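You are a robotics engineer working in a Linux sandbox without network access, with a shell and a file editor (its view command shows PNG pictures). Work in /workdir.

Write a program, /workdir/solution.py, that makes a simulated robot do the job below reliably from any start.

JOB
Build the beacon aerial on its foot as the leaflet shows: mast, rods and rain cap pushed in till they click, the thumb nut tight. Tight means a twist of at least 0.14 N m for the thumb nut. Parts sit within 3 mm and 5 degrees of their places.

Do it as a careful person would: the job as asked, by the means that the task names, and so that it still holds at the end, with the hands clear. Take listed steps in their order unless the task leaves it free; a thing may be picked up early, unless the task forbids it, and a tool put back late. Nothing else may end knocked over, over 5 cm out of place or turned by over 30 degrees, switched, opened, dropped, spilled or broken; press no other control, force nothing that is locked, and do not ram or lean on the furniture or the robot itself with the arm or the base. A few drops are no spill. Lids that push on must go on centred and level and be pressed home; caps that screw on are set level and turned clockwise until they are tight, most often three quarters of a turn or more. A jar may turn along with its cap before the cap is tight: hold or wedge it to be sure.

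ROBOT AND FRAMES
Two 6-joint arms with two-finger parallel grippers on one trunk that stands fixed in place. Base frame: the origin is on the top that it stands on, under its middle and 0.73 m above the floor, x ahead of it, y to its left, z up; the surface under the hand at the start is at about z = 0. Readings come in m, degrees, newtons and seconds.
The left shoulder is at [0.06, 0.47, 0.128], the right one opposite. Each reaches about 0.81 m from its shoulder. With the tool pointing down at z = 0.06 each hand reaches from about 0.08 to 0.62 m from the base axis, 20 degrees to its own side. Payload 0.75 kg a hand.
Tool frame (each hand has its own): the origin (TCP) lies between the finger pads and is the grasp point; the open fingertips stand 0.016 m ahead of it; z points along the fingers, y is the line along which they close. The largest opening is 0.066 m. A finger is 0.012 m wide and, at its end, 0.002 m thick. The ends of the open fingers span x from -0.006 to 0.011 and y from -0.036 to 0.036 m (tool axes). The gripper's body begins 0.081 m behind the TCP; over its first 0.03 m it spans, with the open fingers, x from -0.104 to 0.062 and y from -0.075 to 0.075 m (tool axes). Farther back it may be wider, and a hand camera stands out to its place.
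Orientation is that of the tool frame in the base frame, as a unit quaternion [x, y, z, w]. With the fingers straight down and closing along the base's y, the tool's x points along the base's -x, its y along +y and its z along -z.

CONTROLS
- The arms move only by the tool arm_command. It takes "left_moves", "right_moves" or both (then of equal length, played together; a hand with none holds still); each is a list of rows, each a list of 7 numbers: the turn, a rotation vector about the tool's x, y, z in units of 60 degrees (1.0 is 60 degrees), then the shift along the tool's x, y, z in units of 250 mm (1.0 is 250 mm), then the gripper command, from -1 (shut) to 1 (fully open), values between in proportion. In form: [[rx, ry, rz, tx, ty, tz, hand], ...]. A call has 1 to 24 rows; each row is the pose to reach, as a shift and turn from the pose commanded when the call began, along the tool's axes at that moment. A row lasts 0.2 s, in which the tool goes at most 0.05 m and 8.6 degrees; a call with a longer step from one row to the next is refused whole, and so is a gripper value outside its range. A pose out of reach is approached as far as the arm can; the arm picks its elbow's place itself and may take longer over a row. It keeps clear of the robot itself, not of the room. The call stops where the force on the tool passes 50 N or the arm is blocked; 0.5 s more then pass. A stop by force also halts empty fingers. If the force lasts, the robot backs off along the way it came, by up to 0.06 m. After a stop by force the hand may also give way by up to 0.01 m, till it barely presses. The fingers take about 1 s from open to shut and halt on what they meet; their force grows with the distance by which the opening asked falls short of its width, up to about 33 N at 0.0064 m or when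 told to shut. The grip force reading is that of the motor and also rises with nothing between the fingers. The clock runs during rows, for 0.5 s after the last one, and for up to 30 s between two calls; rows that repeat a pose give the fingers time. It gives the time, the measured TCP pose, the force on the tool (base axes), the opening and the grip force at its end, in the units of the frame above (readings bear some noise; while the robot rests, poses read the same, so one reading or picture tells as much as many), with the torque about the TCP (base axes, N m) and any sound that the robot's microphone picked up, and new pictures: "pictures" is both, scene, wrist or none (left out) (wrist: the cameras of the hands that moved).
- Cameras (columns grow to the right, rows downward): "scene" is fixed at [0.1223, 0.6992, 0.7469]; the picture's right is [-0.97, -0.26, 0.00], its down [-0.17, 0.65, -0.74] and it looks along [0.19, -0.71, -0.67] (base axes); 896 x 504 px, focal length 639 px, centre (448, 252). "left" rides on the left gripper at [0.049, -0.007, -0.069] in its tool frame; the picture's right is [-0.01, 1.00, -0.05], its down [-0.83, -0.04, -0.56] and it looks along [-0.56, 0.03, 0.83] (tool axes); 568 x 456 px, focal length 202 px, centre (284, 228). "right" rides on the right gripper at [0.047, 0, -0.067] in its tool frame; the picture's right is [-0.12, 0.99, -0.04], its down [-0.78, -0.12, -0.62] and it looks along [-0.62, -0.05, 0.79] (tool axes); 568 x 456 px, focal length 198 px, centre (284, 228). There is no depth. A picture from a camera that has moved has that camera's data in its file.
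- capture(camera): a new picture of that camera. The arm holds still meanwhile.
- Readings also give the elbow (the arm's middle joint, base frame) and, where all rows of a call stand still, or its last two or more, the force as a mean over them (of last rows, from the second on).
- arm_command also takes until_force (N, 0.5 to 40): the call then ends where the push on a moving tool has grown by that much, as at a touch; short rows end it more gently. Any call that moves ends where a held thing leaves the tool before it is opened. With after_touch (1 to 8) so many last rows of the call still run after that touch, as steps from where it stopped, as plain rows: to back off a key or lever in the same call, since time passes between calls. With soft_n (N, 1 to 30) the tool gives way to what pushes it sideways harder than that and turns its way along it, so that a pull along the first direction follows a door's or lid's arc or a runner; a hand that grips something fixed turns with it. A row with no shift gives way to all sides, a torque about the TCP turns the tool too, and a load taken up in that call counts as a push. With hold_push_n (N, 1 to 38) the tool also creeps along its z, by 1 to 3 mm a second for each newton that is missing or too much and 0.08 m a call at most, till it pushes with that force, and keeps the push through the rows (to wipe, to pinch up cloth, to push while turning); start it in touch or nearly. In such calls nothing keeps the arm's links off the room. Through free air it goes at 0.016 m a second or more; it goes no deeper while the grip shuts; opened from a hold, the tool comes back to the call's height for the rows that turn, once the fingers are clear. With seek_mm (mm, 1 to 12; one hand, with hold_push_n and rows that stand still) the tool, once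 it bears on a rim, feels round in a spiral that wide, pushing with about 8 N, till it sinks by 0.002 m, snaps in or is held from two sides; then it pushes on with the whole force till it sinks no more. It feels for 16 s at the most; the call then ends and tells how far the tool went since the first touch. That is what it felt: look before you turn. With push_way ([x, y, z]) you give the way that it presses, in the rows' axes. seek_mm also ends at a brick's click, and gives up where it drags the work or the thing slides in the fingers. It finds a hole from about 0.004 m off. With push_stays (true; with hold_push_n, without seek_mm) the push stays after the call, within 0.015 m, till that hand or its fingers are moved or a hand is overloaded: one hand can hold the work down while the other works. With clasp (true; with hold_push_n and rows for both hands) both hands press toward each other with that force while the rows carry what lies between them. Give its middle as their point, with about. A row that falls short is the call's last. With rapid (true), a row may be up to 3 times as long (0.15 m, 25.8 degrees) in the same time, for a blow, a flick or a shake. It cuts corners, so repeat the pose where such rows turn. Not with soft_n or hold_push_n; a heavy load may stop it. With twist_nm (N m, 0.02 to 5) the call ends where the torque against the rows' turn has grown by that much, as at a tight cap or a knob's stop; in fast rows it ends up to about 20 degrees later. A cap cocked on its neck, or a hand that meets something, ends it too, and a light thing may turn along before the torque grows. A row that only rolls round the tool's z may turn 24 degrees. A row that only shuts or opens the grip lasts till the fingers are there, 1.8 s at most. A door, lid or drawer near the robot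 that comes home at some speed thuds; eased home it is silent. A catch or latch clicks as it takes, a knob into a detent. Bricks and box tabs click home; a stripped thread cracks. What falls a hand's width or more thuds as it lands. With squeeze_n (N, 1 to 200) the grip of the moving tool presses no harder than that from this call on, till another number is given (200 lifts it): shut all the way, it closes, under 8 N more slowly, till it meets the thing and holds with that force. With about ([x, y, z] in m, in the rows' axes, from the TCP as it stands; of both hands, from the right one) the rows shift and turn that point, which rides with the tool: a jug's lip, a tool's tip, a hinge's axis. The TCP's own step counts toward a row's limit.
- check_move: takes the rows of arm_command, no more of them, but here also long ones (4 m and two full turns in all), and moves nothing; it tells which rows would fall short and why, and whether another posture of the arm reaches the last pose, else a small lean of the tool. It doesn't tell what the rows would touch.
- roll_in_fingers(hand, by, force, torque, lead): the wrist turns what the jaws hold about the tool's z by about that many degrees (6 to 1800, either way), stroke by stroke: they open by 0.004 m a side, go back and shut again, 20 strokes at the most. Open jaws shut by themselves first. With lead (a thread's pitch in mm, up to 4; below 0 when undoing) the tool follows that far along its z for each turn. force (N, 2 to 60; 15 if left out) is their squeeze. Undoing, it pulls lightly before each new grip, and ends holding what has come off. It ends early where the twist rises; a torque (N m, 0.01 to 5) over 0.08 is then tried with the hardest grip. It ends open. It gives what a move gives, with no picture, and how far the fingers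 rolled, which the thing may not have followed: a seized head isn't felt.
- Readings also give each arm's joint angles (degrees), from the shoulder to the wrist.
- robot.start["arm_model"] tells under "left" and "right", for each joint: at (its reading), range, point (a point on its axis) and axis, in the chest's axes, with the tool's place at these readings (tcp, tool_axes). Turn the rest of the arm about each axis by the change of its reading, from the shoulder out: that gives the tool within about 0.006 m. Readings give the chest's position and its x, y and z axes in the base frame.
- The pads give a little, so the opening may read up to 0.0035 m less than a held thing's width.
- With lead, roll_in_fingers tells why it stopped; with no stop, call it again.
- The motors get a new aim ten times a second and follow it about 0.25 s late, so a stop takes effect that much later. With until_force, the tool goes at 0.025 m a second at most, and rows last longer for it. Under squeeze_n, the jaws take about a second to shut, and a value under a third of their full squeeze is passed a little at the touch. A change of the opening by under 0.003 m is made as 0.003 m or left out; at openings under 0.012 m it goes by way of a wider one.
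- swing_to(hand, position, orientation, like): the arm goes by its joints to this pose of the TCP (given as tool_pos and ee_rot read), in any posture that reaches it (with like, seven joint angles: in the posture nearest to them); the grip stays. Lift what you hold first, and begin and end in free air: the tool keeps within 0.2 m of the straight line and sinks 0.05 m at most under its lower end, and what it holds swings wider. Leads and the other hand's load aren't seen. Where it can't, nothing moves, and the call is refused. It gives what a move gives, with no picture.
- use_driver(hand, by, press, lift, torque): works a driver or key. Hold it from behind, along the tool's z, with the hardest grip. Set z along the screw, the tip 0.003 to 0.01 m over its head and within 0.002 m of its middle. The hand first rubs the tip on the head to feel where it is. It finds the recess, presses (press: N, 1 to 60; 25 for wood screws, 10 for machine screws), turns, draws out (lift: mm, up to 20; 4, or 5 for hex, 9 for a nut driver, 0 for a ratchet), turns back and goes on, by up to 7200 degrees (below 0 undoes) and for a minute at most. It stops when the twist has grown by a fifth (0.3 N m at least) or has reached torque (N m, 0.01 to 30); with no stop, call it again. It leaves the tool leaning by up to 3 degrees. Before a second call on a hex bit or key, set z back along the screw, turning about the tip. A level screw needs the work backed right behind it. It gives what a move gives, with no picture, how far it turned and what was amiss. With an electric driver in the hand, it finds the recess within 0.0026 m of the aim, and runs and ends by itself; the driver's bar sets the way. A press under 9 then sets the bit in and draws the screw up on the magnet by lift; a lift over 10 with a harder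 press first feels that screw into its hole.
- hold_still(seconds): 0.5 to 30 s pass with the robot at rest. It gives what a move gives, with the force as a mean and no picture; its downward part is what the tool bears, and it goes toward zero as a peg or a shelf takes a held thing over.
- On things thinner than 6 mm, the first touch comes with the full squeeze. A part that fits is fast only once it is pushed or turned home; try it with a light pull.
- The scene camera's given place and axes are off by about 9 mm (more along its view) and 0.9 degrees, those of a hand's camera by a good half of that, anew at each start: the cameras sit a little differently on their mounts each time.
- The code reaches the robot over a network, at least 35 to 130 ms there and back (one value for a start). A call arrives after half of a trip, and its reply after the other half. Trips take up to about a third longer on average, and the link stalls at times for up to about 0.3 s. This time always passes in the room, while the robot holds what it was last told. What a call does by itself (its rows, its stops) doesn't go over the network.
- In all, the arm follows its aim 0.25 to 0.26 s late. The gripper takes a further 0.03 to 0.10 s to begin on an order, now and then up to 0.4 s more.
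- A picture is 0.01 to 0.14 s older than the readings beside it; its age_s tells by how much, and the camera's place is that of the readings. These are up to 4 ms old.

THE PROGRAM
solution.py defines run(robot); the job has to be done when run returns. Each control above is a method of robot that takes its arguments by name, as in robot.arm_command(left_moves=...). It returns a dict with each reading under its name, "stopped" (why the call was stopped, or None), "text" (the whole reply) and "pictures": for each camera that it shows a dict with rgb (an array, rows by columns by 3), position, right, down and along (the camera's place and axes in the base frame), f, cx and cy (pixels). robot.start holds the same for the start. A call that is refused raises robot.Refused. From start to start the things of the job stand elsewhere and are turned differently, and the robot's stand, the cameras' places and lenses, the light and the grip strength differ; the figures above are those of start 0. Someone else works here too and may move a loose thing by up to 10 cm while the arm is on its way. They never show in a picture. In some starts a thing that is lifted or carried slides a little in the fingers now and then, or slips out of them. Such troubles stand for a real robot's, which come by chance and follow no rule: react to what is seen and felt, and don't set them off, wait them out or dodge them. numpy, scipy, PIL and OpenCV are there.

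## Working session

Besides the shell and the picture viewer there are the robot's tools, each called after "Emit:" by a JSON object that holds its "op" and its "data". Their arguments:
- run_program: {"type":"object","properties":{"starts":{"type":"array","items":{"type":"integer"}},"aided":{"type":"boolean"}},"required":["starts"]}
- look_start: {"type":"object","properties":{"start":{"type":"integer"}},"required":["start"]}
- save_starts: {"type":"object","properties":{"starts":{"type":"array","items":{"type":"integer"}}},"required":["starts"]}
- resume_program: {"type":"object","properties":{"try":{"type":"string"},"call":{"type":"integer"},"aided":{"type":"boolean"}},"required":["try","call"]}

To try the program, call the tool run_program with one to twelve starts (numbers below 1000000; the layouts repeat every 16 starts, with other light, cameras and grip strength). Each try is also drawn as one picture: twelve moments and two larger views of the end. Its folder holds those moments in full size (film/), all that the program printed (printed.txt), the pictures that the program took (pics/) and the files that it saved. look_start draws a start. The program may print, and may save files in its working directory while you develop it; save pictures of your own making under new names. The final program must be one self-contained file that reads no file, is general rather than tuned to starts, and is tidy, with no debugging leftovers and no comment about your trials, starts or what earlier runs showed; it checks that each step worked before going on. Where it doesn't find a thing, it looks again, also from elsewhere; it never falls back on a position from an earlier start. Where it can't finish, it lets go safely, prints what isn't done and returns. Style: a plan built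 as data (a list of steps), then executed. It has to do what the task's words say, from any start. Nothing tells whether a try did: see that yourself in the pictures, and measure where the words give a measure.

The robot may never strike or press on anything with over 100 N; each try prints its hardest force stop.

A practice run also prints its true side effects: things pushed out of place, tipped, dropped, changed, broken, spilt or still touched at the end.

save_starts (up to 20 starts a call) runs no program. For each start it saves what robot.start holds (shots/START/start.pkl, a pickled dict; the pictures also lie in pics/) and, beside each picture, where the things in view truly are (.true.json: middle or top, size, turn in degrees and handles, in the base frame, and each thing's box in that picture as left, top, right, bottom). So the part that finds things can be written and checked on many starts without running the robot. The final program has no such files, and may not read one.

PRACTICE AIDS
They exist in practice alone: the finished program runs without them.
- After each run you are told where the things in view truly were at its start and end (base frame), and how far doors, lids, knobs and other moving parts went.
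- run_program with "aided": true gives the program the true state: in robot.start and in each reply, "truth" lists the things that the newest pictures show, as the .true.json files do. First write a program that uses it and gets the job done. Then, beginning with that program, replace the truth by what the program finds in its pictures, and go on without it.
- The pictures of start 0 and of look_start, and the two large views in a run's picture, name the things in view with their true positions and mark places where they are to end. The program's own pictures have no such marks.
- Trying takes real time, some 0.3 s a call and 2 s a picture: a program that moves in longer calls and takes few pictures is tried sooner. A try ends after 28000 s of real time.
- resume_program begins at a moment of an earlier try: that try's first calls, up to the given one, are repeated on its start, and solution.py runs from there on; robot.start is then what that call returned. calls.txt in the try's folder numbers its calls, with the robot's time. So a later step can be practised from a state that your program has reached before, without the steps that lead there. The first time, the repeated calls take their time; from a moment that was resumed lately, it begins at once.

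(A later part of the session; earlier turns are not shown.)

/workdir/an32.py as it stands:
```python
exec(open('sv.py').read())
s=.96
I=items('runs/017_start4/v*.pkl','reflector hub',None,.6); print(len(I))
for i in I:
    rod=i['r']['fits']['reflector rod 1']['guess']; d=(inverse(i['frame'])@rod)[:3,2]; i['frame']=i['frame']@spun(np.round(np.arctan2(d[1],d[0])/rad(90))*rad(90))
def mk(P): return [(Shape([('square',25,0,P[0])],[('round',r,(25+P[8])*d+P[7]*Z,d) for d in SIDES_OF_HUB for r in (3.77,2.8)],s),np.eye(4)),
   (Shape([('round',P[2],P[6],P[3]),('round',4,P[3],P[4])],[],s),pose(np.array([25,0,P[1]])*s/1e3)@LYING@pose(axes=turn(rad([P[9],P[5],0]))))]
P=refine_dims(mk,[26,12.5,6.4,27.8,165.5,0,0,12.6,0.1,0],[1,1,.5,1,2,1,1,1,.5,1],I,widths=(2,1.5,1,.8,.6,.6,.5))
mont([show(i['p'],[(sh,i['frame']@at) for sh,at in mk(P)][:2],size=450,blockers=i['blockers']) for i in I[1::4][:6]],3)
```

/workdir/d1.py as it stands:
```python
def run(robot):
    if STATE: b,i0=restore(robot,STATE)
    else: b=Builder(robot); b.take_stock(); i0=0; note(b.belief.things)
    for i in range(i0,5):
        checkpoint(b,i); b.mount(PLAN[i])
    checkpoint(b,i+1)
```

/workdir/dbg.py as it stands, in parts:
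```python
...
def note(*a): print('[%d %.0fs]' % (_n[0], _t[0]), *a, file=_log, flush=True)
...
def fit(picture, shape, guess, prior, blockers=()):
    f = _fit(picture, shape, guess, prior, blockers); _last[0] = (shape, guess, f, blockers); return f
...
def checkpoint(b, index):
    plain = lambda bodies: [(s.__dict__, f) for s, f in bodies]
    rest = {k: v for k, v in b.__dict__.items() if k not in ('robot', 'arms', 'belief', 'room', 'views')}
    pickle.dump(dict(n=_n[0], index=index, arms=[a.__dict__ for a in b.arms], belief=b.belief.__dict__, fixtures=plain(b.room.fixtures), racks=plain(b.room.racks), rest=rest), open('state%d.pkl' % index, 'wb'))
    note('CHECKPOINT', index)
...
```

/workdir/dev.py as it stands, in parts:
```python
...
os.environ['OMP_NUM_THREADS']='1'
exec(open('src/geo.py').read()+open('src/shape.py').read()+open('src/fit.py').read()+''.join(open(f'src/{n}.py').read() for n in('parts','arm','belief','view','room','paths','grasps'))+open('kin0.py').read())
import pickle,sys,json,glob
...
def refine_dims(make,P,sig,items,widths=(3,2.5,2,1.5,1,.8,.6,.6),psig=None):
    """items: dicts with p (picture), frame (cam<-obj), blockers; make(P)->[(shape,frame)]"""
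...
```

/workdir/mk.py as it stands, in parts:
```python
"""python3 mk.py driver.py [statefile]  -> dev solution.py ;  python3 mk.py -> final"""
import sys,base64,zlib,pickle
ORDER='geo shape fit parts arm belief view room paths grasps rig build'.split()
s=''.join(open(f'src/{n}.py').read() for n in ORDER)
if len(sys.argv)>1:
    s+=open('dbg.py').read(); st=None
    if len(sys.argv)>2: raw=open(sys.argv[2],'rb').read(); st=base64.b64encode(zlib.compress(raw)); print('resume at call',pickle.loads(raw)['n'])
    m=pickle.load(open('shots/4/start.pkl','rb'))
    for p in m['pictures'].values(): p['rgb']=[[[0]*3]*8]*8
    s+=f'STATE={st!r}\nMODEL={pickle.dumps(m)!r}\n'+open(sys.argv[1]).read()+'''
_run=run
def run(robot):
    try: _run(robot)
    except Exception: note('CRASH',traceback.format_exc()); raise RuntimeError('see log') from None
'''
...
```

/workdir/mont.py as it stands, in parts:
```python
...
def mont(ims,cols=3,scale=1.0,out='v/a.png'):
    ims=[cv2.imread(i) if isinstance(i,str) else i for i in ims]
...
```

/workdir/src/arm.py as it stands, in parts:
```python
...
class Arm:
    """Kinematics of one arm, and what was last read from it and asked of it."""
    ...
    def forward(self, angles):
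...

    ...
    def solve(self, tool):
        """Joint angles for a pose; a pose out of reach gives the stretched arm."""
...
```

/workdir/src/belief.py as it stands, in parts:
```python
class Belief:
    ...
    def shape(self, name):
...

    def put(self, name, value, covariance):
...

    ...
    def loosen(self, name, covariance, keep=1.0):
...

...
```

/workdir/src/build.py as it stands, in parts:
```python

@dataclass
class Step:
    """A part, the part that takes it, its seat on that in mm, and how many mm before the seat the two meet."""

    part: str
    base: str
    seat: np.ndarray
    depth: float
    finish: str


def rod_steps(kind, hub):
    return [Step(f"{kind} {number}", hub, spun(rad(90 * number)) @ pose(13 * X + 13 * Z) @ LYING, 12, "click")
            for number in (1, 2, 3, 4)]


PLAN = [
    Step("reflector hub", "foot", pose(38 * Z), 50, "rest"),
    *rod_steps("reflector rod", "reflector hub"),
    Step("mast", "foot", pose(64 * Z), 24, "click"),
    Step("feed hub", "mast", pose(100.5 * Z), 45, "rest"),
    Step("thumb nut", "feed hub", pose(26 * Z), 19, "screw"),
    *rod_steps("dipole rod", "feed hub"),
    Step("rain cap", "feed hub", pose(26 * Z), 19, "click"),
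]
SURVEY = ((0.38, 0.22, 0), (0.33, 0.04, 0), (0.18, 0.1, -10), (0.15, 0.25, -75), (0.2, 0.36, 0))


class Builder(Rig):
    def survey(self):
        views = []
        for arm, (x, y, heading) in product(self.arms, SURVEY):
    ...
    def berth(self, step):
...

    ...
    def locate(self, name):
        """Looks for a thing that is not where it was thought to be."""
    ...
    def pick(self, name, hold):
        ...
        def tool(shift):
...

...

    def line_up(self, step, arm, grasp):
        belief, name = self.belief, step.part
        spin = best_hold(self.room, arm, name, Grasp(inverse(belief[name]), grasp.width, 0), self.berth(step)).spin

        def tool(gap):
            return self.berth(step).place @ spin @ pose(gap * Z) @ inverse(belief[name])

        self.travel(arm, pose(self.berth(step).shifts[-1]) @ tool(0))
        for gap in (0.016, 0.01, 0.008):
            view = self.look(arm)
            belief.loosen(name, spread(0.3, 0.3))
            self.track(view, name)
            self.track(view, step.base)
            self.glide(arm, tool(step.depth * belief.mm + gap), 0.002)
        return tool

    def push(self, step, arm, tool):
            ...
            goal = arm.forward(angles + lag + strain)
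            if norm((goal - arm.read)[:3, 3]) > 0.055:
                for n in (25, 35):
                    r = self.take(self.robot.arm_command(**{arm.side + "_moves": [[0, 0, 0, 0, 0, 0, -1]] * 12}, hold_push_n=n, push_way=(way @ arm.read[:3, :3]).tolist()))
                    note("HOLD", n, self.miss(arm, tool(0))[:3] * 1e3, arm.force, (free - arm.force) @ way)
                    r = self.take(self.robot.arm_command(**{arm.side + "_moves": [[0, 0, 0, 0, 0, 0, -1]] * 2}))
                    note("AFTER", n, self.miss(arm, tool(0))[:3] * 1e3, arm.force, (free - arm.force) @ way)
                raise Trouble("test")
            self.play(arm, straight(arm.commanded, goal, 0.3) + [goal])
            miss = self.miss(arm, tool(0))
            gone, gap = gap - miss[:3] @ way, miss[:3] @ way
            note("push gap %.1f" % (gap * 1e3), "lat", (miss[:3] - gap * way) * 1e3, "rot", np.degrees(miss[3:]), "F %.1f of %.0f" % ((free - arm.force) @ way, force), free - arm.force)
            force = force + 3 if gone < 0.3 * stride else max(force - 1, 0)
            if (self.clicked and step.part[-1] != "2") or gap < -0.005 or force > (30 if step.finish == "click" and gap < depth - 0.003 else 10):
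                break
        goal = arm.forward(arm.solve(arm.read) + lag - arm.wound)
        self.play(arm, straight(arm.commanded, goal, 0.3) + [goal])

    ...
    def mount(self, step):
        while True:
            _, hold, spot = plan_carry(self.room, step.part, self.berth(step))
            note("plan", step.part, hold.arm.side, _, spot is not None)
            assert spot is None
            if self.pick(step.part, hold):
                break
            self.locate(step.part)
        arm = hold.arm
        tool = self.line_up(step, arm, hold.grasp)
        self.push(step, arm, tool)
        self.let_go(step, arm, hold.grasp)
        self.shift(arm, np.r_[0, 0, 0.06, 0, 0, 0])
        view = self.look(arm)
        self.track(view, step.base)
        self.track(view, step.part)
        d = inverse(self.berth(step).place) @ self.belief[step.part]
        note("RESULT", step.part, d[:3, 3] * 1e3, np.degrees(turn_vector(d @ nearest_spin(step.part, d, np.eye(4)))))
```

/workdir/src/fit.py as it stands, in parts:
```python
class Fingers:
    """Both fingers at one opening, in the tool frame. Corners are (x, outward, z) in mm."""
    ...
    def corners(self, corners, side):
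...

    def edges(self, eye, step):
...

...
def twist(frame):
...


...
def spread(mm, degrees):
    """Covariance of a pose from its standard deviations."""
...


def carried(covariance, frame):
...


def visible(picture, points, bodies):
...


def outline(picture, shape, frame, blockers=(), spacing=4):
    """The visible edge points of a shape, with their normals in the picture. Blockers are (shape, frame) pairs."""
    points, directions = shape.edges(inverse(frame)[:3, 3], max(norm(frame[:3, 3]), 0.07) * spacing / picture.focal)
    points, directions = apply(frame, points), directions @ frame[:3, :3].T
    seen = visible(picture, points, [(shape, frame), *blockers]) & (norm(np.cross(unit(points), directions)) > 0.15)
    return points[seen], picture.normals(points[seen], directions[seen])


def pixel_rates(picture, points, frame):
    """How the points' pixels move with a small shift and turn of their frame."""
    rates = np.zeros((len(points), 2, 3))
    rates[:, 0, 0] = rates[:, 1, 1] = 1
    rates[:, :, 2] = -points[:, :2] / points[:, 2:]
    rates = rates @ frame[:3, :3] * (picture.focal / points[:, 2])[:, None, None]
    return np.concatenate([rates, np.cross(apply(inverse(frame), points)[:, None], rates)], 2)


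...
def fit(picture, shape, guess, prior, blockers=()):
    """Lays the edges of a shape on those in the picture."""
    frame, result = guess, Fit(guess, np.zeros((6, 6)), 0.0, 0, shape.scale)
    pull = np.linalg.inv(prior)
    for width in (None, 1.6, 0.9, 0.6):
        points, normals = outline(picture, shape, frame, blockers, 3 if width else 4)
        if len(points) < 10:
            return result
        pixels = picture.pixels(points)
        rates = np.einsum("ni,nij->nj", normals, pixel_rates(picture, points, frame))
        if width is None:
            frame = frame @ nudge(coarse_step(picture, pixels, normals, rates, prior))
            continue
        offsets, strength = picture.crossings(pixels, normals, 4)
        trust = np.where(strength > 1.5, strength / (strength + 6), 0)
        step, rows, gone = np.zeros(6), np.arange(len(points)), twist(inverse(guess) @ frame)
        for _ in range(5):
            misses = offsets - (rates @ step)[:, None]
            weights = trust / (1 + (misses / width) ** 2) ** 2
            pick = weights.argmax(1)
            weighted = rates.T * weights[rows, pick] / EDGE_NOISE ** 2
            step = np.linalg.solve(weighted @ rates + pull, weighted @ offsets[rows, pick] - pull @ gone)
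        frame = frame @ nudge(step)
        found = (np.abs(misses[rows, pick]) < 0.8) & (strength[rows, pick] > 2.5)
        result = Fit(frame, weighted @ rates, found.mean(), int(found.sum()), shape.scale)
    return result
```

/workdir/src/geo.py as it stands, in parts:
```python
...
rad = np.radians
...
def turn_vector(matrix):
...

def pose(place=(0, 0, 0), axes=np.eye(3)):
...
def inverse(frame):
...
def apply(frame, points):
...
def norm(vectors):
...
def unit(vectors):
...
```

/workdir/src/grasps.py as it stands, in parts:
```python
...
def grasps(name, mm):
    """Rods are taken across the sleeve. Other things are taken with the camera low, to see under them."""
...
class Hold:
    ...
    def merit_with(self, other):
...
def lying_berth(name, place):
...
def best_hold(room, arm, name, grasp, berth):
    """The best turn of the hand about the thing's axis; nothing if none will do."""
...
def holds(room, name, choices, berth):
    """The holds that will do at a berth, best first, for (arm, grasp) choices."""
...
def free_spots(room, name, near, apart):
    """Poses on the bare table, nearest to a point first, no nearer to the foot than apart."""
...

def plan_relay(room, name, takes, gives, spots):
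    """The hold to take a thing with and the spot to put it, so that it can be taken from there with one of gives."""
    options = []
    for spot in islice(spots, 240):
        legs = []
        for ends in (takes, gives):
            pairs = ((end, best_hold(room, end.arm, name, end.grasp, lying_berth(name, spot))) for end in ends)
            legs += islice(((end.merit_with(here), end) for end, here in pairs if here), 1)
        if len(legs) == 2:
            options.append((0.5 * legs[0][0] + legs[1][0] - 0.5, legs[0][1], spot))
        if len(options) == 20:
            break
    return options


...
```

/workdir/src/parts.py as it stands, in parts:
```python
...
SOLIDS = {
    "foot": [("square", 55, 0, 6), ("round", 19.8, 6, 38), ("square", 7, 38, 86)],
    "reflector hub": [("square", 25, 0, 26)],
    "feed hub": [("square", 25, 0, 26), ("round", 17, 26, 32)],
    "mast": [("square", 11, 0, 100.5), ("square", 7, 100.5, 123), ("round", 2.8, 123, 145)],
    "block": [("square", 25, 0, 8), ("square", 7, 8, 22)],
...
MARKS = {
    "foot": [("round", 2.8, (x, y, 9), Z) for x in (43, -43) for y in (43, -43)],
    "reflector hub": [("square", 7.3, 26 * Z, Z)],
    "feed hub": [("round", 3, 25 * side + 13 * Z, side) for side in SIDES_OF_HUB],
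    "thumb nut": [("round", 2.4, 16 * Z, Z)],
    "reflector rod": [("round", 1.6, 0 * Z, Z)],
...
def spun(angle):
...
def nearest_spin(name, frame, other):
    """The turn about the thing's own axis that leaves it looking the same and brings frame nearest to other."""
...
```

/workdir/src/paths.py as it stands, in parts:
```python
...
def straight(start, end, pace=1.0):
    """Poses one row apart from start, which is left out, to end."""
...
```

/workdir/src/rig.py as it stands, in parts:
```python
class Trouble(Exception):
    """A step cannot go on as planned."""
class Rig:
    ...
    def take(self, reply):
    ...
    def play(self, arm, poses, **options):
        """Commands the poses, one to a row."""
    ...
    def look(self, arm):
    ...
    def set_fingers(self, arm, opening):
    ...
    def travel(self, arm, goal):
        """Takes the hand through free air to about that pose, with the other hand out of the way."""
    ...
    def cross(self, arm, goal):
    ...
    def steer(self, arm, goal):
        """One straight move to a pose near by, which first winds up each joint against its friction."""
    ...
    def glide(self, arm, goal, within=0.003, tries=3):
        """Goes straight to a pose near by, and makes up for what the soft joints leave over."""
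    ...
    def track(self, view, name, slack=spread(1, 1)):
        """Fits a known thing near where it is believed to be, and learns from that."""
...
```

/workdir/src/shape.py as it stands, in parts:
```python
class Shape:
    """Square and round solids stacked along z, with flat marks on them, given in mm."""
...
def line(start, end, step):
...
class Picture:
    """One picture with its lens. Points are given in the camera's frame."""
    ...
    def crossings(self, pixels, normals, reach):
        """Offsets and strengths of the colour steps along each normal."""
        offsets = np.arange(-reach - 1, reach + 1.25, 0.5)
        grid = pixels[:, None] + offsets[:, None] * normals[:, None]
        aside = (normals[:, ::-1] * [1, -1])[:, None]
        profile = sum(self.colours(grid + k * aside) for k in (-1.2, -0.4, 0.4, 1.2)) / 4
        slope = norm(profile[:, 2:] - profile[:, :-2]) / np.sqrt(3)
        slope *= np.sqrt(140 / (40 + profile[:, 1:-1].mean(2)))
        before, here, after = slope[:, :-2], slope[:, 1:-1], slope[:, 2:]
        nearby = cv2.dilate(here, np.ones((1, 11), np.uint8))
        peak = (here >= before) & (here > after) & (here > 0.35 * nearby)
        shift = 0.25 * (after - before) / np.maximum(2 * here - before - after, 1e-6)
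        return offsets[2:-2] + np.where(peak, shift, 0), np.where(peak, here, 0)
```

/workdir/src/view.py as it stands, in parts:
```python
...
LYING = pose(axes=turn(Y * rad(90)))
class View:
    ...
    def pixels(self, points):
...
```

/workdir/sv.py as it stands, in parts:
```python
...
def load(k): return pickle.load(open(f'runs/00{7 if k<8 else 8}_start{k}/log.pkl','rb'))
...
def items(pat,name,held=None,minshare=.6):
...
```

View /workdir/v/a.png

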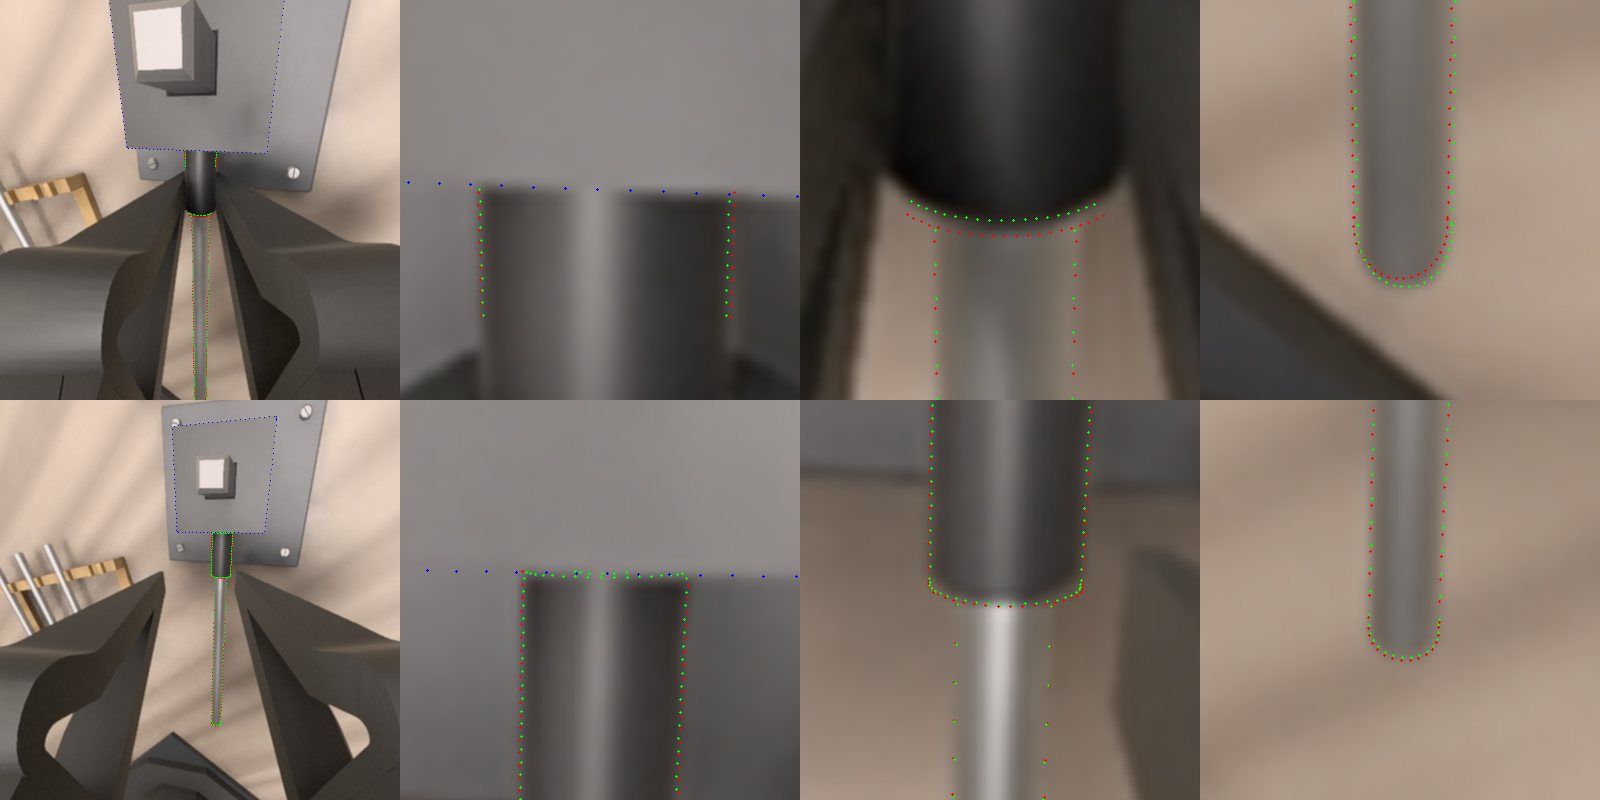

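```bash
cd /workdir && cat > an34.py <<'E'
exec(open('sv.py').read())
from scipy.special import erf
# edge spread function on finger edges of several starts
for k in (0,1,2,3,4,5,6,7,20,21):
    st=pickle.load(open(f'shots/{k}/start.pkl','rb')); arm=Arm('left',st); p=Picture(st['pictures']['left']); F=Fingers(arm.width)
    fr=fit(p,F,inverse(arm.mount),carried(spread(4,.33),arm.mount)).frame; raw=np.asarray(st['pictures']['left']['rgb'],float)[:,:,1]
    out=[]
    for side in(1,-1):
        a,b=p.pixels(apply(fr,F.corners(F.OUTLINES[2],side))); t=unit(b-a); n=t[::-1]*[1,-1]
        yy,xx=np.mgrid[:456,:568]; u=(xx-a[0])*t[0]+(yy-a[1])*t[1]; d=(xx-a[0])*n[0]+(yy-a[1])*n[1]; m=(u>15)&(u<norm(b-a)-5)&(abs(d)<4); u,d,v=u[m]/50,d[m],raw[m]
        if np.corrcoef(d,v)[0,1]<0: d=-d
        def res(P):
            w=.5+.5*erf((d-P[0]-P[1]*u)/P[2]/2**.5); lo,hi=abs(P[3]+P[4]*u),abs(P[5]+P[6]*u); return ((1-w)*lo**P[7]+w*hi**P[7])**(1/P[7])-v
        r=least_squares(res,[0,0,.8,50,0,150,0,1.3]); out.append('sig %.2f gamma %.2f rms %.1f lo %.0f hi %.0f'%(r.x[2],r.x[7],r.fun.std(),r.x[3],r.x[5]))
    print(k,out)
E
python3 an34.py
```

```text
0 ['sig 0.53 gamma 9.33 rms 9.2 lo 43 hi 115', 'sig 0.65 gamma 4.72 rms 4.5 lo 44 hi 213']
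1 ['sig 0.50 gamma -1.67 rms 6.7 lo 46 hi 132', 'sig 0.44 gamma -6.11 rms 5.8 lo 53 hi 194']
2 ['sig 0.49 gamma -1.37 rms 6.3 lo 31 hi 124', 'sig 0.51 gamma -2.74 rms 20.5 lo 37 hi 144']
3 ['sig 0.11 gamma -9.75 rms 9.7 lo 17 hi 113', 'sig 0.08 gamma 9.36 rms 17.3 lo 22 hi 91']
4 ['sig 0.55 gamma -0.85 rms 5.2 lo 32 hi 152', 'sig 0.51 gamma -1.62 rms 12.4 lo 37 hi 177']
5 ['sig 0.40 gamma 12.60 rms 4.1 lo 16 hi 106', 'sig 0.38 gamma 13.36 rms 5.3 lo 22 hi 119']
6 ['sig 0.19 gamma -12.22 rms 7.3 lo 29 hi 174', 'sig 0.29 gamma 0.21 rms 7.2 lo 28 hi 167']
7 ['sig 0.74 gamma 2.99 rms 4.4 lo 38 hi 127', 'sig 0.74 gamma 4.01 rms 2.5 lo 42 hi 170']Traceback (most recent call last):
  File "/workdir/an34.py", line 5, in <module>
    st=pickle.load(open(f'shots/{k}/start.pkl','rb')); arm=Arm('left',st); p=Picture(st['pictures']['left']); F=Fingers(arm.width)
                   ~~~~^^^^^^^^^^^^^^^^^^^^^^^^^^^^^
FileNotFoundError: [Errno 2] No such file or directory: 'shots/20/start.pkl'
```

```bash
cd /workdir && cat > an34.py <<'E'
exec(open('sv.py').read())
ims=[]
for k in range(12):
    st=pickle.load(open(f'shots/{k}/start.pkl','rb')); arm=Arm('left',st); p=Picture(st['pictures']['left']); F=Fingers(arm.width)
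    fr=fit(p,F,inverse(arm.mount),carried(spread(4,.33),arm.mount)).frame; raw=np.asarray(st['pictures']['left']['rgb'],float)[:,:,1]
    im=np.full((230,320,3),255,np.uint8)
    for side,col in((1,(0,0,255)),(-1,(255,0,0))):
        a,b=p.pixels(apply(fr,F.corners(F.OUTLINES[2],side))); t=unit(b-a); n=t[::-1]*[1,-1]
        yy,xx=np.mgrid[:456,:568]; u=(xx-a[0])*t[0]+(yy-a[1])*t[1]; d=(xx-a[0])*n[0]+(yy-a[1])*n[1]; m=(u>25)&(u<60)&(abs(d)<4); d,v=d[m],raw[m]
        if np.corrcoef(d,v)[0,1]<0: d=-d
        for x,y in zip(d,v): cv2.circle(im,(int(160+40*x),int(230-y)),1,col,-1)
    cv2.line(im,(160,0),(160,230),(0,0,0)); ims.append(im)
mont(ims,4)
E
rm -f v/a.png; python3 an34.py
```

```text
(no output)
```

View /workdir/v/a.png

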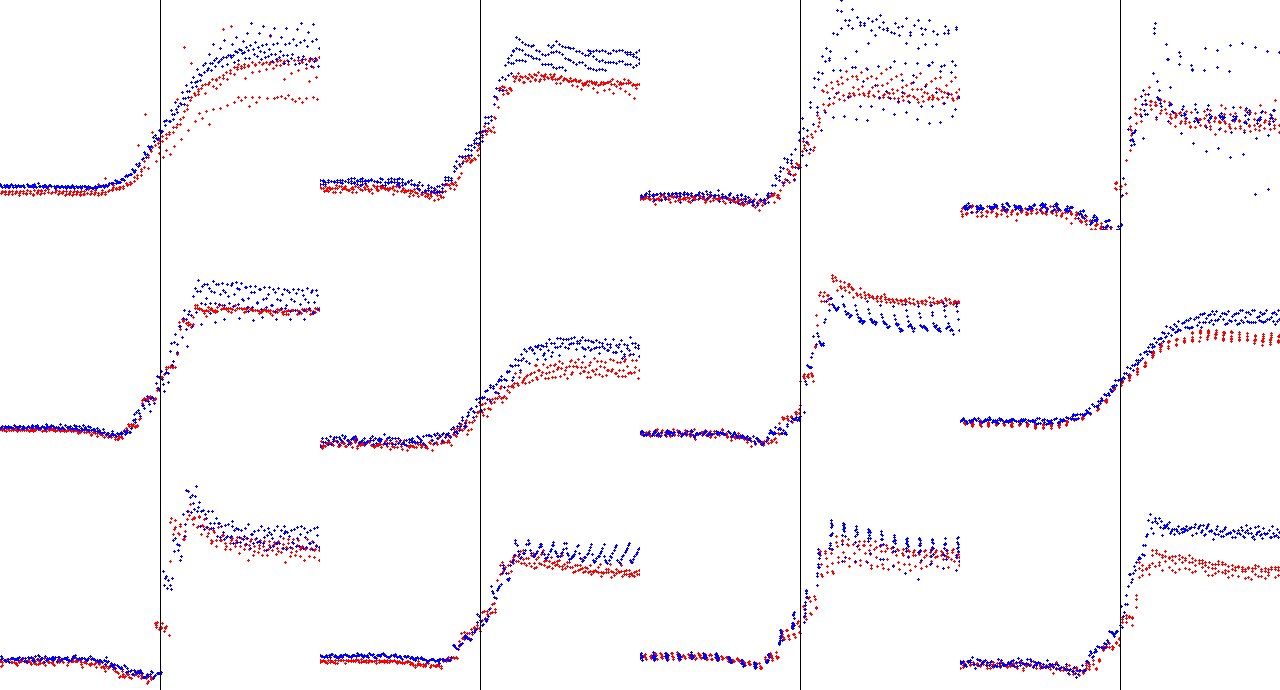

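```bash
cd /workdir && python3 - <<'E'
s=open('src/shape.py').read()
s=s.replace('''        slope *= np.sqrt(140 / (40 + profile[:, 1:-1].mean(2)))
''','')
s=s.replace('''        nearby = cv2.dilate(here, np.ones((1, 11), np.uint8))
        peak = (here >= before) & (here > after) & (here > 0.35 * nearby)
''','''        strength = here * np.sqrt(140 / (40 + profile[:, 2:-2].mean(2)))
        peak = (here >= before) & (here > after) & (strength > 0.35 * cv2.dilate(strength, np.ones((1, 11), np.uint8)))
''').replace("np.where(peak, here, 0)","np.where(peak, strength, 0)")
open('src/shape.py','w').write(s)
E
python3 an32.py; cat > an35.py <<'E'
exec(open('sv.py').read())
s=.96
def rod(P): return [(Shape([('round',P[0],P[6],P[1]),('round',P[2],P[1],P[3]),('round',P[4],P[3],P[5])],[('round',P[0]-P[6],(0,0,0),Z)],s),np.eye(4))]
I=items('runs/0[01]*_start4/v*.pkl','reflector rod',False,.66); I=[i for i in I if abs((i['cam']@i['frame'])[2,3]-.023)<.006]; print(len(I))
for i in I:
    w=i['cam']@i['frame']; w=pose([*w[:2,3],.024*s])@spun(np.arctan2(w[1,2],w[0,2]))@LYING; i['frame']=inverse(i['cam'])@w
P=refine_dims(rod,[2.4,12,6.4,40,4,177.5,.8],[1,2,1,2,1,.001,.3],I,widths=(2,1.5,1,.8,.6,.6,.5,.5),psig=spread(5,[3,.001,.001]))
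print(np.array([(i['cam']@i['frame'])[2,3]*1e3/s for i in I]))
I=items('runs/01[56]*_start4/v*.pkl','reflector rod',True,.66)
P=refine_dims(rod,P,[1,2,1,.001,1,.001,.3],I,widths=(2,1.5,1,.8,.6,.6,.5,.5))
print(np.array([twist(inverse(i['frame0'])@i['frame'])[:3]*1e3 for i in I[::2]]).T)
I=items('runs/01*_start4/v*.pkl','foot',None,.66)
def foot(P): return [(Shape([('square',55,0,P[0]),('round',P[1],P[0],P[2]),('square',P[3],P[2],P[4])],[('square',P[5],(0,0,P[6]),Z)],s),np.eye(4))]
refine_dims(foot,[6,20,38,7,86,5.5,88],[1]*7,I,widths=(1.5,1,.8,.6,.6,.5,.5))
E
python3 an35.py
```

```text
10
[ 25.98  13.19   6.38  28.18 165.23   0.05   0.36  13.01   0.36   0.02] share 0.89 
  sd [0.07 0.08 0.03 0.08 0.71 0.1  0.08 0.13 0.09 0.08]
36
[  2.44  12.05   6.39  39.82   3.96 177.5    0.15] share 0.78 
  sd [0.02 0.03 0.01 0.04 0.02 0.   0.04]
[23.47 23.02 22.22 21.8  22.14 22.17 23.62 23.41 23.8  23.39 23.04 23.34 23.3  23.49 23.77 22.4  23.01 23.29 24.09 23.32 23.63 23.82 23.77 23.67 23.84 23.73 23.81 23.38 23.21 23.37 23.37 23.44 23.59
 23.22 22.89 22.87]
[  2.46  12.14   6.43  39.82   3.93 177.5    0.03] share 0.81 
  sd [0.01 0.02 0.02 0.   0.01 0.   0.03]
[[-0.34  0.42  0.39  0.65  0.54 -0.03  0.76  0.96 -0.37 -0.01  0.77 -0.21 -0.03 -0.39 -0.3  -0.36 -0.25 -0.1 ]
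 [-0.02 -0.   -0.02 -0.    0.01 -0.01  0.   -0.01 -0.   -0.01 -0.02 -0.01 -0.01 -0.03 -0.02 -0.05 -0.   -0.01]
 [-0.05  0.01  0.01  0.06  0.01  0.05  0.02 -0.01 -0.01 -0.04  0.46 -0.06 -0.02 -0.05 -0.06 -0.07 -0.02 -0.02]]
[ 7.43 20.05 38.55  7.12 87.84  5.11 90.01] share 0.86 
  sd [0.12 0.04 0.2  0.02 0.17 0.06 0.17]
```

```bash
cd /workdir && cat > an36.py <<'E'
exec(open('sv.py').read())
s=.96
I=items('runs/01[56]*_start4/v*.pkl','reflector rod',True,.66); print([i['f'][-7:-4] for i in I])
def depth(i,fr):
    t=i['mount']@fr; return (t[2,3]+t[2,2]*(.003-t[0,3])/t[0,2])*1e3
np.set_printoptions(precision=1,linewidth=250)
for name,so,mk in(('cur',[('round',2.4,.8,12.1),('round',6.4,12.1,39.9),('round',4,39.9,177.5)],[('round',1.6,0*Z,Z)]),
   ('nocham',[('round',2.4,0,12),('round',6.4,12,39.8),('round',4,39.8,177.5)],[]),
   ('39.5',[('round',2.4,.6,12),('round',6.4,12,39.5),('round',4,39.5,177.5)],[('round',1.8,0*Z,Z)]),
   ('noplug',[('round',6.4,12,39.8),('round',4,39.8,177.5)],[]),
   ):
    S=Shape(so,mk,s); F=[fit(i['p'],S,i['frame0'],spread(1.5,2),i['blockers']) for i in I]
    print(name,np.array([depth(i,f.frame) for i,f in zip(I,F)]),np.mean([f.share for f in F]).round(2), np.sqrt(np.linalg.inv(F[3].information+np.eye(6)*10)[0,0])*1e3)
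i=items('runs/016_start4/v0128.pkl','reflector hub',None,.5)[0]; rod=i['r']['fits']['reflector rod 1']['frame']; hub=fit(i['p'],Shape(SOLIDS['reflector hub'],[('square',8.3,26*Z,Z)],s),i['r']['fits']['reflector hub']['guess'],spread(1,[.2,.2,2]),i['blockers']).frame
d=inverse(hub)@rod; hub=hub@spun(np.round(np.arctan2(d[1,2],d[0,2])/rad(90))*rad(90)); print('true',depth(i,hub@pose(np.array([13.3,0,13])*s/1e3)@LYING))
E
python3 an36.py
```

```text
['103', '106', '108', '112', '119', '131', '144', '157', '170', '183', '194', '206', '219', '230', '242', '254', '105', '108', '110', '112', '128', '144', '146', '148', '150', '163', '179', '181', '184', '188', '201', '214', '216', '220', '222', '233']
cur [ 8.   8.   8.2  8.1  8.3  8.4  8.8  8.7  8.8  8.8  8.8  8.6  8.   7.9  7.7  7.6  9.2  9.3  9.3  9.6 10.5  8.4  8.2  8.3  8.3  8.4  7.6  7.8  7.7  7.7  7.9  7.9  7.6  7.7  7.7  7.9] 0.84 0.41834201006394156
nocham [ 8.   8.3  8.4  8.2  8.4  8.7  8.9  8.9  8.9  9.   8.9  8.7  8.2  8.   7.7  7.6  9.2  9.4  9.3  9.7 11.1  8.5  8.2  8.3  8.2  8.1  7.6  7.7  7.6  7.6  7.4  8.2  7.8  7.9  7.8  7.9] 0.84 0.4607358238438861
39.5 [ 8.   8.   8.3  8.2  8.3  8.3  8.4  8.3  8.1  8.5  8.4  8.1  8.1  7.8  7.5  7.6  8.7  9.   9.   9.2 10.9  7.9  7.9  8.   8.   8.2  7.2  7.5  7.5  7.6  7.7  7.5  7.4  7.6  7.6  7.9] 0.83 0.428634850233774
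noplug [ 8.4  8.3  8.6  8.4  8.7  8.7  9.   8.9  8.9  9.1  9.1  9.   8.3  7.6  7.6  7.5  9.4  9.4  9.6  9.8 11.1  8.6  8.4  8.3  8.3  8.4  7.9  7.9  7.8  7.8  8.   8.1  7.9  8.   7.9  8. ] 0.81 0.5715746773867426
true 8.118742373327839
```

```bash
cd /workdir && python3 - <<'E'
s=open('src/fit.py').read()
s=s.replace('''    """The visible edge points of a shape, with their normals in the picture. Blockers are (shape, frame) pairs."""
    points, directions = shape.edges(inverse(frame)[:3, 3], max(norm(frame[:3, 3]), 0.07) * spacing / picture.focal)
    points, directions = apply(frame, points), directions @ frame[:3, :3].T
    seen = visible(picture, points, [(shape, frame), *blockers]) & (norm(np.cross(unit(points), directions)) > 0.15)
    return points[seen], picture.normals(points[seen], directions[seen])
''','''    """The visible edge points of a shape, their normals in the picture, and how they move along these with the pose.

    Blockers are (shape, frame) pairs. The width of a thin round solid is hard to see, so it counts for little.
    """
    points, directions = shape.edges(inverse(frame)[:3, 3], max(norm(frame[:3, 3]), 0.07) * spacing / picture.focal)
    thin = (np.abs(directions[:, 2:]) > 0.99) & (norm(points[:, None, :2]) < 0.007)
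    levers = apply(frame, points * np.where(thin, [KEEP, KEEP, 1], 1))
    points, directions = apply(frame, points), directions @ frame[:3, :3].T
    seen = visible(picture, points, [(shape, frame), *blockers]) & (norm(np.cross(unit(points), directions)) > 0.15)
    normals = picture.normals(points[seen], directions[seen])
    return points[seen], normals, np.einsum("ni,nij->nj", normals, pixel_rates(picture, levers[seen], frame))
KEEP=.3
''')
s=s.replace('''        points, normals = outline(picture, shape, frame, blockers, 3 if width else 4)''','''        points, normals, rates = outline(picture, shape, frame, blockers, 3 if width else 4)''')
s=s.replace('''        rates = np.einsum("ni,nij->nj", normals, pixel_rates(picture, points, frame))
''','')
open('src/fit.py','w').write(s)
s=open('an36.py').read()
a=s.index("for name,so,mk"); b=s.index("    print(name")
s=s[:a]+'''for name in(1,.3,0.05):
    KEEP=name; S=Shape(SOLIDS['reflector rod'],MARKS['reflector rod'],s); F=[fit(i['p'],S,i['frame0'],spread(1.5,2),i['blockers']) for i in I]
'''+s[b:]
open('an36.py','w').write(s)
E
python3 an36.py
```

```text
['103', '106', '108', '112', '119', '131', '144', '157', '170', '183', '194', '206', '219', '230', '242', '254', '105', '108', '110', '112', '128', '144', '146', '148', '150', '163', '179', '181', '184', '188', '201', '214', '216', '220', '222', '233']
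1 [ 8.   8.   8.2  8.1  8.3  8.4  8.8  8.7  8.8  8.8  8.8  8.6  8.   7.9  7.7  7.6  9.2  9.3  9.3  9.6 10.5  8.4  8.2  8.3  8.3  8.4  7.6  7.8  7.7  7.7  7.9  7.9  7.6  7.7  7.7  7.9] 0.84 0.41834201006394156
0.3 [ 8.2  8.   8.2  8.1  8.2  8.4  8.9  8.7  8.8  8.9  8.9  8.8  7.9  8.2  7.8  7.7  9.3  9.4  9.3  9.7 10.4  8.5  8.2  8.3  8.3  8.5  7.8  7.9  7.8  8.   8.   8.   7.7  7.8  7.7  7.9] 0.85 0.4335210924303468
0.05 [ 8.3  8.   8.2  8.1  8.2  8.3  8.9  8.7  8.8  8.9  8.9  8.8  7.9  8.3  7.9  7.7  9.3  9.4  9.3  9.7 10.3  8.5  8.2  8.3  8.4  8.5  7.8  8.1  8.   8.1  8.   8.1  7.8  7.9  7.7  8. ] 0.85 0.4369245807862164
true 8.118742373327839
```

```bash
cd /workdir
python3 - <<'E'
s=open('src/fit.py').read()
a=s.index('    """The visible edge points of a shape'); b=s.index('\n\ndef pixel_rates')
s=s[:a]+'''    """The visible edge points of a shape, with their normals in the picture. Blockers are (shape, frame) pairs."""
    points, directions = shape.edges(inverse(frame)[:3, 3], max(norm(frame[:3, 3]), 0.07) * spacing / picture.focal)
    points, directions = apply(frame, points), directions @ frame[:3, :3].T
    seen = visible(picture, points, [(shape, frame), *blockers]) & (norm(np.cross(unit(points), directions)) > 0.15)
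    return points[seen], picture.normals(points[seen], directions[seen])
'''+s[b:]
s=s.replace("points, normals, rates = outline(","points, normals = outline(")
s=s.replace('''        pixels = picture.pixels(points)
        if width is None:''','''        pixels = picture.pixels(points)
        rates = np.einsum("ni,nij->nj", normals, pixel_rates(picture, points, frame))
        if width is None:''')
open('src/fit.py','w').write(s)
s=open('src/build.py').read()
s=s.replace('pose(13 * X + 13 * Z) @ LYING, 12,','pose(13.3 * X + 12.2 * Z) @ LYING, 12,')
s=s.replace('''        self.play(arm, straight(arm.commanded, goal, 0.3) + [goal])

    def let_go''','''        self.play(arm, straight(arm.commanded, goal, 0.3) + [goal])
        return gap < depth - 0.003

    def let_go''')
s=s.replace('''        self.push(step, arm, tool)
''','''        while not self.push(step, arm, tool):
            self.glide(arm, tool(step.depth * self.belief.mm + 0.008), 0.002)
            view = self.look(arm)
            self.belief.loosen(step.part, spread(1, 2))
            self.belief.loosen(step.base, spread(0.2, [0.3, 0.3, 2]) * (step.base != "foot"))
            self.track(view, step.part)
            self.track(view, step.base)
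''')
open('src/build.py','w').write(s)
E
python3 mk.py d1.py runs/016_start4/state2.pkl
```

```text
resume at call 131
1314 lines
```

Emit:
{"op": "resume_program", "data": {"try": "016_start4", "call": 131}}

```text
start 4: the program crashed; ended at 238 s after 40 calls; force stops 0; side effects: ba low rod1 is still touched; picture: runs/018_start4/film.png
truly, at the start (base frame, m): reflector hub middle [0.179, 0.117, 0.006], turned 131.0 degrees; feed hub middle [0.426, -0.083, 0.009], turned -119.0 degrees; aerial mast middle [0.332, -0.073, 0.072], turned -75.0 degrees; reflector rod middle [0.374, 0.352, 0.017], turned -128.0 degrees; reflector rod middle [0.35, 0.321, 0.017], turned -128.0 degrees; reflector rod middle [0.326, 0.291, 0.017], turned -128.0 degrees; reflector rod middle [0.302, 0.261, 0.017], turned -128.0 degrees; dipole rod middle [0.196, -0.165, 0.017], turned -77.0 degrees; dipole rod middle [0.204, -0.203, 0.017], turned -77.0 degrees; dipole rod middle [0.213, -0.241, 0.017], turned -77.0 degrees; dipole rod middle [0.221, -0.279, 0.017], turned -77.0 degrees; thumb nut middle [0.382, 0.084, 0.002], turned -124.0 degrees; rain cap middle [0.236, -0.088, 0.009], turned 66.0 degrees; reflector rod rack middle [0.347, 0.299, 0.006], turned -128.0 degrees; mast block middle [0.332, -0.073, 0.004], turned -84.0 degrees; dipole rod rack middle [0.229, -0.217, 0.006], turned -77.0 degrees
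truly, at the end (base frame, m): reflector hub middle [0.29, 0.106, 0.045], turned 126.0 degrees; feed hub middle [0.426, -0.083, 0.009], turned -119.0 degrees; aerial mast middle [0.332, -0.073, 0.072], turned -75.0 degrees; reflector rod middle [0.374, 0.352, 0.017], turned -128.0 degrees; reflector rod middle [0.211, 0.048, 0.045], turned 126.0 degrees; reflector rod middle [0.326, 0.291, 0.017], turned -128.0 degrees; reflector rod middle [0.233, 0.185, 0.045], turned 36.0 degrees; dipole rod middle [0.196, -0.165, 0.017], turned -77.0 degrees; dipole rod middle [0.204, -0.203, 0.017], turned -77.0 degrees; dipole rod middle [0.213, -0.241, 0.017], turned -77.0 degrees; dipole rod middle [0.221, -0.279, 0.017], turned -77.0 degrees; thumb nut middle [0.382, 0.084, 0.002], turned -124.0 degrees; rain cap middle [0.236, -0.088, 0.009], turned 66.0 degrees; mast block middle [0.332, -0.073, 0.004], turned -84.0 degrees; reflector rod rack middle [0.347, 0.299, 0.006], turned -128.0 degrees; dipole rod rack middle [0.229, -0.217, 0.006], turned -77.0 degrees
Traceback (most recent call last):
  File "solution.py", line 1313, in run
    except Exception: note('CRASH',traceback.format_exc()); raise RuntimeError('see log') from None
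                                                            ^^^^^^^^^^^^^^^^^^^^^^^^^^^^^^^^^^^^^^^
RuntimeError: see log
```

```bash
cd /workdir && cut -c1-200 runs/018_start4/log.txt | grep -v "track.* ok" | grep -v inch | head -60
```

```text
[131 0s] restore off [-0.1  0.1 -0.1]
[131 0s] restore off [0. 0. 0.]
[131 0s] CHECKPOINT 2
[131 0s] plan reflector rod 2 left -0.5066122081687341 False
[143 202s] grip reflector rod 2 11.2 of 12.3
[161 226s] push gap 10.2 lat [-0.   0.  -0.4] rot [-0.   0.1  0.2] F -0.2 of 0 [ 0.4 -0.8  0.5]
[162 227s] push gap 10.1 lat [-0.   0.  -0.3] rot [ 0.  -0.   0.3] F 1.3 of 0 [ 1.5  0.2 -0.1]
[163 228s] push gap 10.0 lat [ 0.  -0.  -0.3] rot [ 0.  -0.   0.3] F 5.0 of 3 [3.7 3.3 3.3]
[164 228s] TEXT ['heard: snap']
[164 228s] push gap -0.1 lat [-0.6  0.7  0.1] rot [-0.2 -0.1 -0.8] F 4.9 of 6 [4.7 1.9 1.1]
[165 229s] push gap -0.2 lat [-0.1  0.1 -0. ] rot [-0.2 -0.2  0.3] F 6.7 of 5 [5.5 3.9 0.5]
[166 230s] push gap -0.2 lat [ 0.  -0.  -0.1] rot [ 0.1 -0.3  0.4] F 11.9 of 8 [9.9 6.6 1.8]
[167 231s] push gap -0.1 lat [ 0.1 -0.1 -0.1] rot [-0.  -0.3  0.4] F 15.8 of 11 [12.5  9.6  3.1]
[168 233s] TEXT ['stops so far: 1', 'stopped in row 7 (left hand): the arm was blocked; the commanded pose is now the measured one']
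[168 233s] HOLD 25 [-1.1 -2.7 -0.4] [ 0.6  2.1 -2.3] -3.2588515556670563
[169 234s] TEXT ['stops so far: 1']
[169 234s] AFTER 25 [-1.  -2.6 -0.4] [-0.8  1.8 -1. ] -1.9754099229047735
[170 237s] TEXT ['stops so far: 2', 'stopped in row 12 (left hand): the arm was blocked; the commanded pose is now the measured one']
[170 237s] HOLD 35 [-1.  -4.3 -0.1] [ 0.9 -3.4  0.3] -0.08496849923289239
[171 238s] TEXT ['stops so far: 2']
[171 238s] AFTER 35 [-1.  -4.3 -0.1] [ 0.1 -2.6 -0.1] 0.046731463147496
[171 238s] CRASH Traceback (most recent call last):
  File "solution.py", line 1312, in run
    try: _run(robot)
         ~~~~^^^^^^^
  File "solution.py", line 1307, in run
    checkpoint(b,i); b.mount(PLAN[i])
                     ~~~~~~~^^^^^^^^^
  File "solution.py", line 1235, in mount
    while not self.push(step, arm, tool):
              ~~~~~~~~~^^^^^^^^^^^^^^^^^
  File "solution.py", line 1200, in push
    raise Trouble("test")
<run_path>.Trouble: test
```

```bash
cd /workdir
python3 - <<'E'
s=open('src/grasps.py').read()
a=s.index('def plan_relay')
s=s[:a]+'''@dataclass
class Carry:
    """The holds with which a thing is taken and given, and the spot on the table where it is left, if any."""

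    merit: float
    take: Hold
    give: Hold
    spot: np.ndarray = None


def relays(room, name, takes, gives, spots):
    """Ways to put a thing on one of the spots, so that it can be taken from there with the grasp of one of gives."""
    for spot in islice(spots, 240):
        legs = []
        for ends in (takes, gives):
            pairs = ((end, best_hold(room, end.arm, name, end.grasp, lying_berth(name, spot))) for end in ends)
            legs += islice((Carry(end.merit_with(here), end, here) for end, here in pairs if here), 1)
        if len(legs) == 2:
            yield Carry(0.5 * legs[0].merit + legs[1].merit - 0.5, legs[0].take, legs[0].give, spot)


def plan_carry(room, name, berth, choosy):
    """The best way to take a thing to a berth, or to a spot on the table where it changes hands."""
    choices = list(product(room.arms, grasps(name, room.belief.mm)))
    takes, gives = holds(room, name, choices, lying_berth(name, room.belief[name])), holds(room, name, choices, berth)
    options = [Carry(take.merit_with(give), take, give) for take, give in product(takes, gives)
               if take.arm is give.arm and take.grasp is give.grasp]
    if takes and gives and not any(option.merit > 2 * gives[0].merit - 0.8 or not choosy for option in options):
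        options += islice(relays(room, name, takes, gives, free_spots(room, name, (0.2, 0, 0), 0)), 20)
    return max(options, key=lambda option: option.merit, default=None)
'''
open('src/grasps.py','w').write(s)
s=open('src/build.py').read()
a=s.index('    def line_up')
s=s[:a]+'''    def held_spin(self, name, hold):
        """The turn about its own axis at which the held thing leaves the hand as the hold has it."""
        return nearest_spin(name, np.eye(4), hold.spin @ hold.grasp.tool @ self.belief[name])

    def put_down(self, name, hold, spot):
        arm = hold.arm
        tool = spot @ self.held_spin(name, hold) @ inverse(self.belief[name])
        self.travel(arm, pose(lying_berth(name, spot).shifts[-1]) @ tool)
        self.glide(arm, pose(0.008 * Z) @ tool, 0.002)
        self.push(arm, lambda gap: pose(gap * Z) @ tool, 0.004, 3)
        self.let_go(arm, hold.grasp, lying_berth(name, spot).shifts[-1])

    def sight_joint(self, step, arm, slack):
        belief, view = self.belief, self.look(arm)
        belief.loosen(step.part, spread(slack, slack))
        belief.loosen(step.base, spread(0.2 * slack, np.multiply([0.3, 0.3, 2], slack)) * (step.base != "foot"))
        return all([self.track(view, name) for name in (step.part, step.base)])

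    def line_up(self, step, hold):
        belief, arm, spin = self.belief, hold.arm, self.held_spin(step.part, hold)

        def tool(gap):
            return self.berth(step).place @ spin @ pose(gap * Z) @ inverse(belief[step.part])

        self.travel(arm, pose(self.berth(step).shifts[-1]) @ tool(0))
        for gap, slack in ((0.016, 1), (0.01, 0.3), (0.008, 0.3)):
            self.sight_joint(step, arm, slack)
            self.glide(arm, tool(step.depth * belief.mm + gap), 0.002)
        return tool

    def push(self, arm, tool, depth, most):
        way = unit((tool(0) - tool(1))[:3, 3])
        self.clicked, lags = False, [arm.solve(arm.commanded) - arm.solve(arm.read)]
        for _ in range(12):
            miss = self.miss(arm, tool(0))[:3]
            gap = miss @ way
            note("inch gap %.1f" % (gap * 1e3), "lat", (miss - gap * way) * 1e3, "F %.1f" % (-arm.force @ way))
            if gap < depth + 0.0012:
                break
            self.steer(arm, pose(-0.35 * (miss - gap * way)) @ tool(max(gap - 0.002, depth)))
            lags.append(arm.solve(arm.commanded) - arm.solve(arm.read))
        lag, force, free = np.mean(lags[-2:], 0), 0, arm.force
        for _ in range(45):
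            stride = 0.002 if gap > depth - 0.004 else 0.004
            angles = self.belief.angles(arm, tool(gap - stride))
            strain = arm.rates(angles)[:3].T @ (way @ arm.read[:3, :3]) * force / arm.STIFFNESS
            goal = arm.forward(angles + lag + strain)
            if norm((goal - arm.read)[:3, 3]) > 0.055:
                break
            self.play(arm, straight(arm.commanded, goal, 0.3) + [goal])
            miss = self.miss(arm, tool(0))
            gone, gap = gap - miss[:3] @ way, miss[:3] @ way
            note("push gap %.1f" % (gap * 1e3), "lat", (miss[:3] - gap * way) * 1e3, "rot", np.degrees(miss[3:]), "F %.1f of %.0f" % ((free - arm.force) @ way, force), free - arm.force)
            force = force + 3 if gone < 0.3 * stride else max(force - 1, 0)
            if self.clicked or gap < -0.005 or force > (most if gap < depth - 0.003 else min(most, 10)):
                break
        goal = arm.forward(arm.solve(arm.read) + lag - arm.wound)
        self.play(arm, straight(arm.commanded, goal, 0.3) + [goal])
        return gap

    def let_go(self, arm, grasp, away):
        name = arm.holds
        self.belief.put(name, self.belief.tool(arm) @ self.belief[name], spread(1.5, 2))
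        arm.holds = None
        self.set_fingers(arm, grasp.opening)
        self.steer(arm, pose(away) @ self.belief.tool(arm))

    def mount(self, step):
        choosy = True
        while True:
            carry = plan_carry(self.room, step.part, self.berth(step), choosy)
            note("plan", step.part, carry.take.arm.side, carry.merit, None if carry.spot is None else carry.spot[:3, 3] * 1e3)
            if not self.pick(step.part, carry.take):
                self.locate(step.part)
            elif carry.spot is not None:
                self.put_down(step.part, carry.give, carry.spot)
                choosy = False
            else:
                break
        arm, depth = carry.give.arm, step.depth * self.belief.mm
        tool = self.line_up(step, carry.give)
        if step.finish == "screw":
            self.push(arm, tool, depth, 3)
            self.sight_joint(step, arm, 1)
            checkpoint(self, 100)
            raise Trouble("nut")
        for _ in range(4):
            if self.push(arm, tool, depth, 30 if step.finish == "click" else 6) < depth - 0.003:
                break
            self.glide(arm, tool(depth + 0.008), 0.002)
            self.sight_joint(step, arm, 1)
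        self.sight_joint(step, arm, 1)
        d = inverse(self.berth(step).place) @ self.belief.tool(arm) @ self.belief[step.part]
        note("SEATED", step.part, d[:3, 3] * 1e3, np.degrees(turn_vector(d @ nearest_spin(step.part, d, np.eye(4)))))
        self.let_go(arm, carry.give.grasp, 0.06 * Z)
        self.sight_joint(step, arm, 1)
        d = inverse(self.berth(step).place) @ self.belief[step.part]
        note("RESULT", step.part, d[:3, 3] * 1e3, np.degrees(turn_vector(d @ nearest_spin(step.part, d, np.eye(4)))))
'''
open('src/build.py','w').write(s)
s=open('mk.py').read()
s=s.replace("; raise RuntimeError('see log') from None","")
open('mk.py','w').write(s)
E
sed -i 's/range(i0,5)/range(i0,13)/' d1.py; python3 mk.py d1.py runs/016_start4/state2.pkl
```

```text
resume at call 131
1330 lines
```

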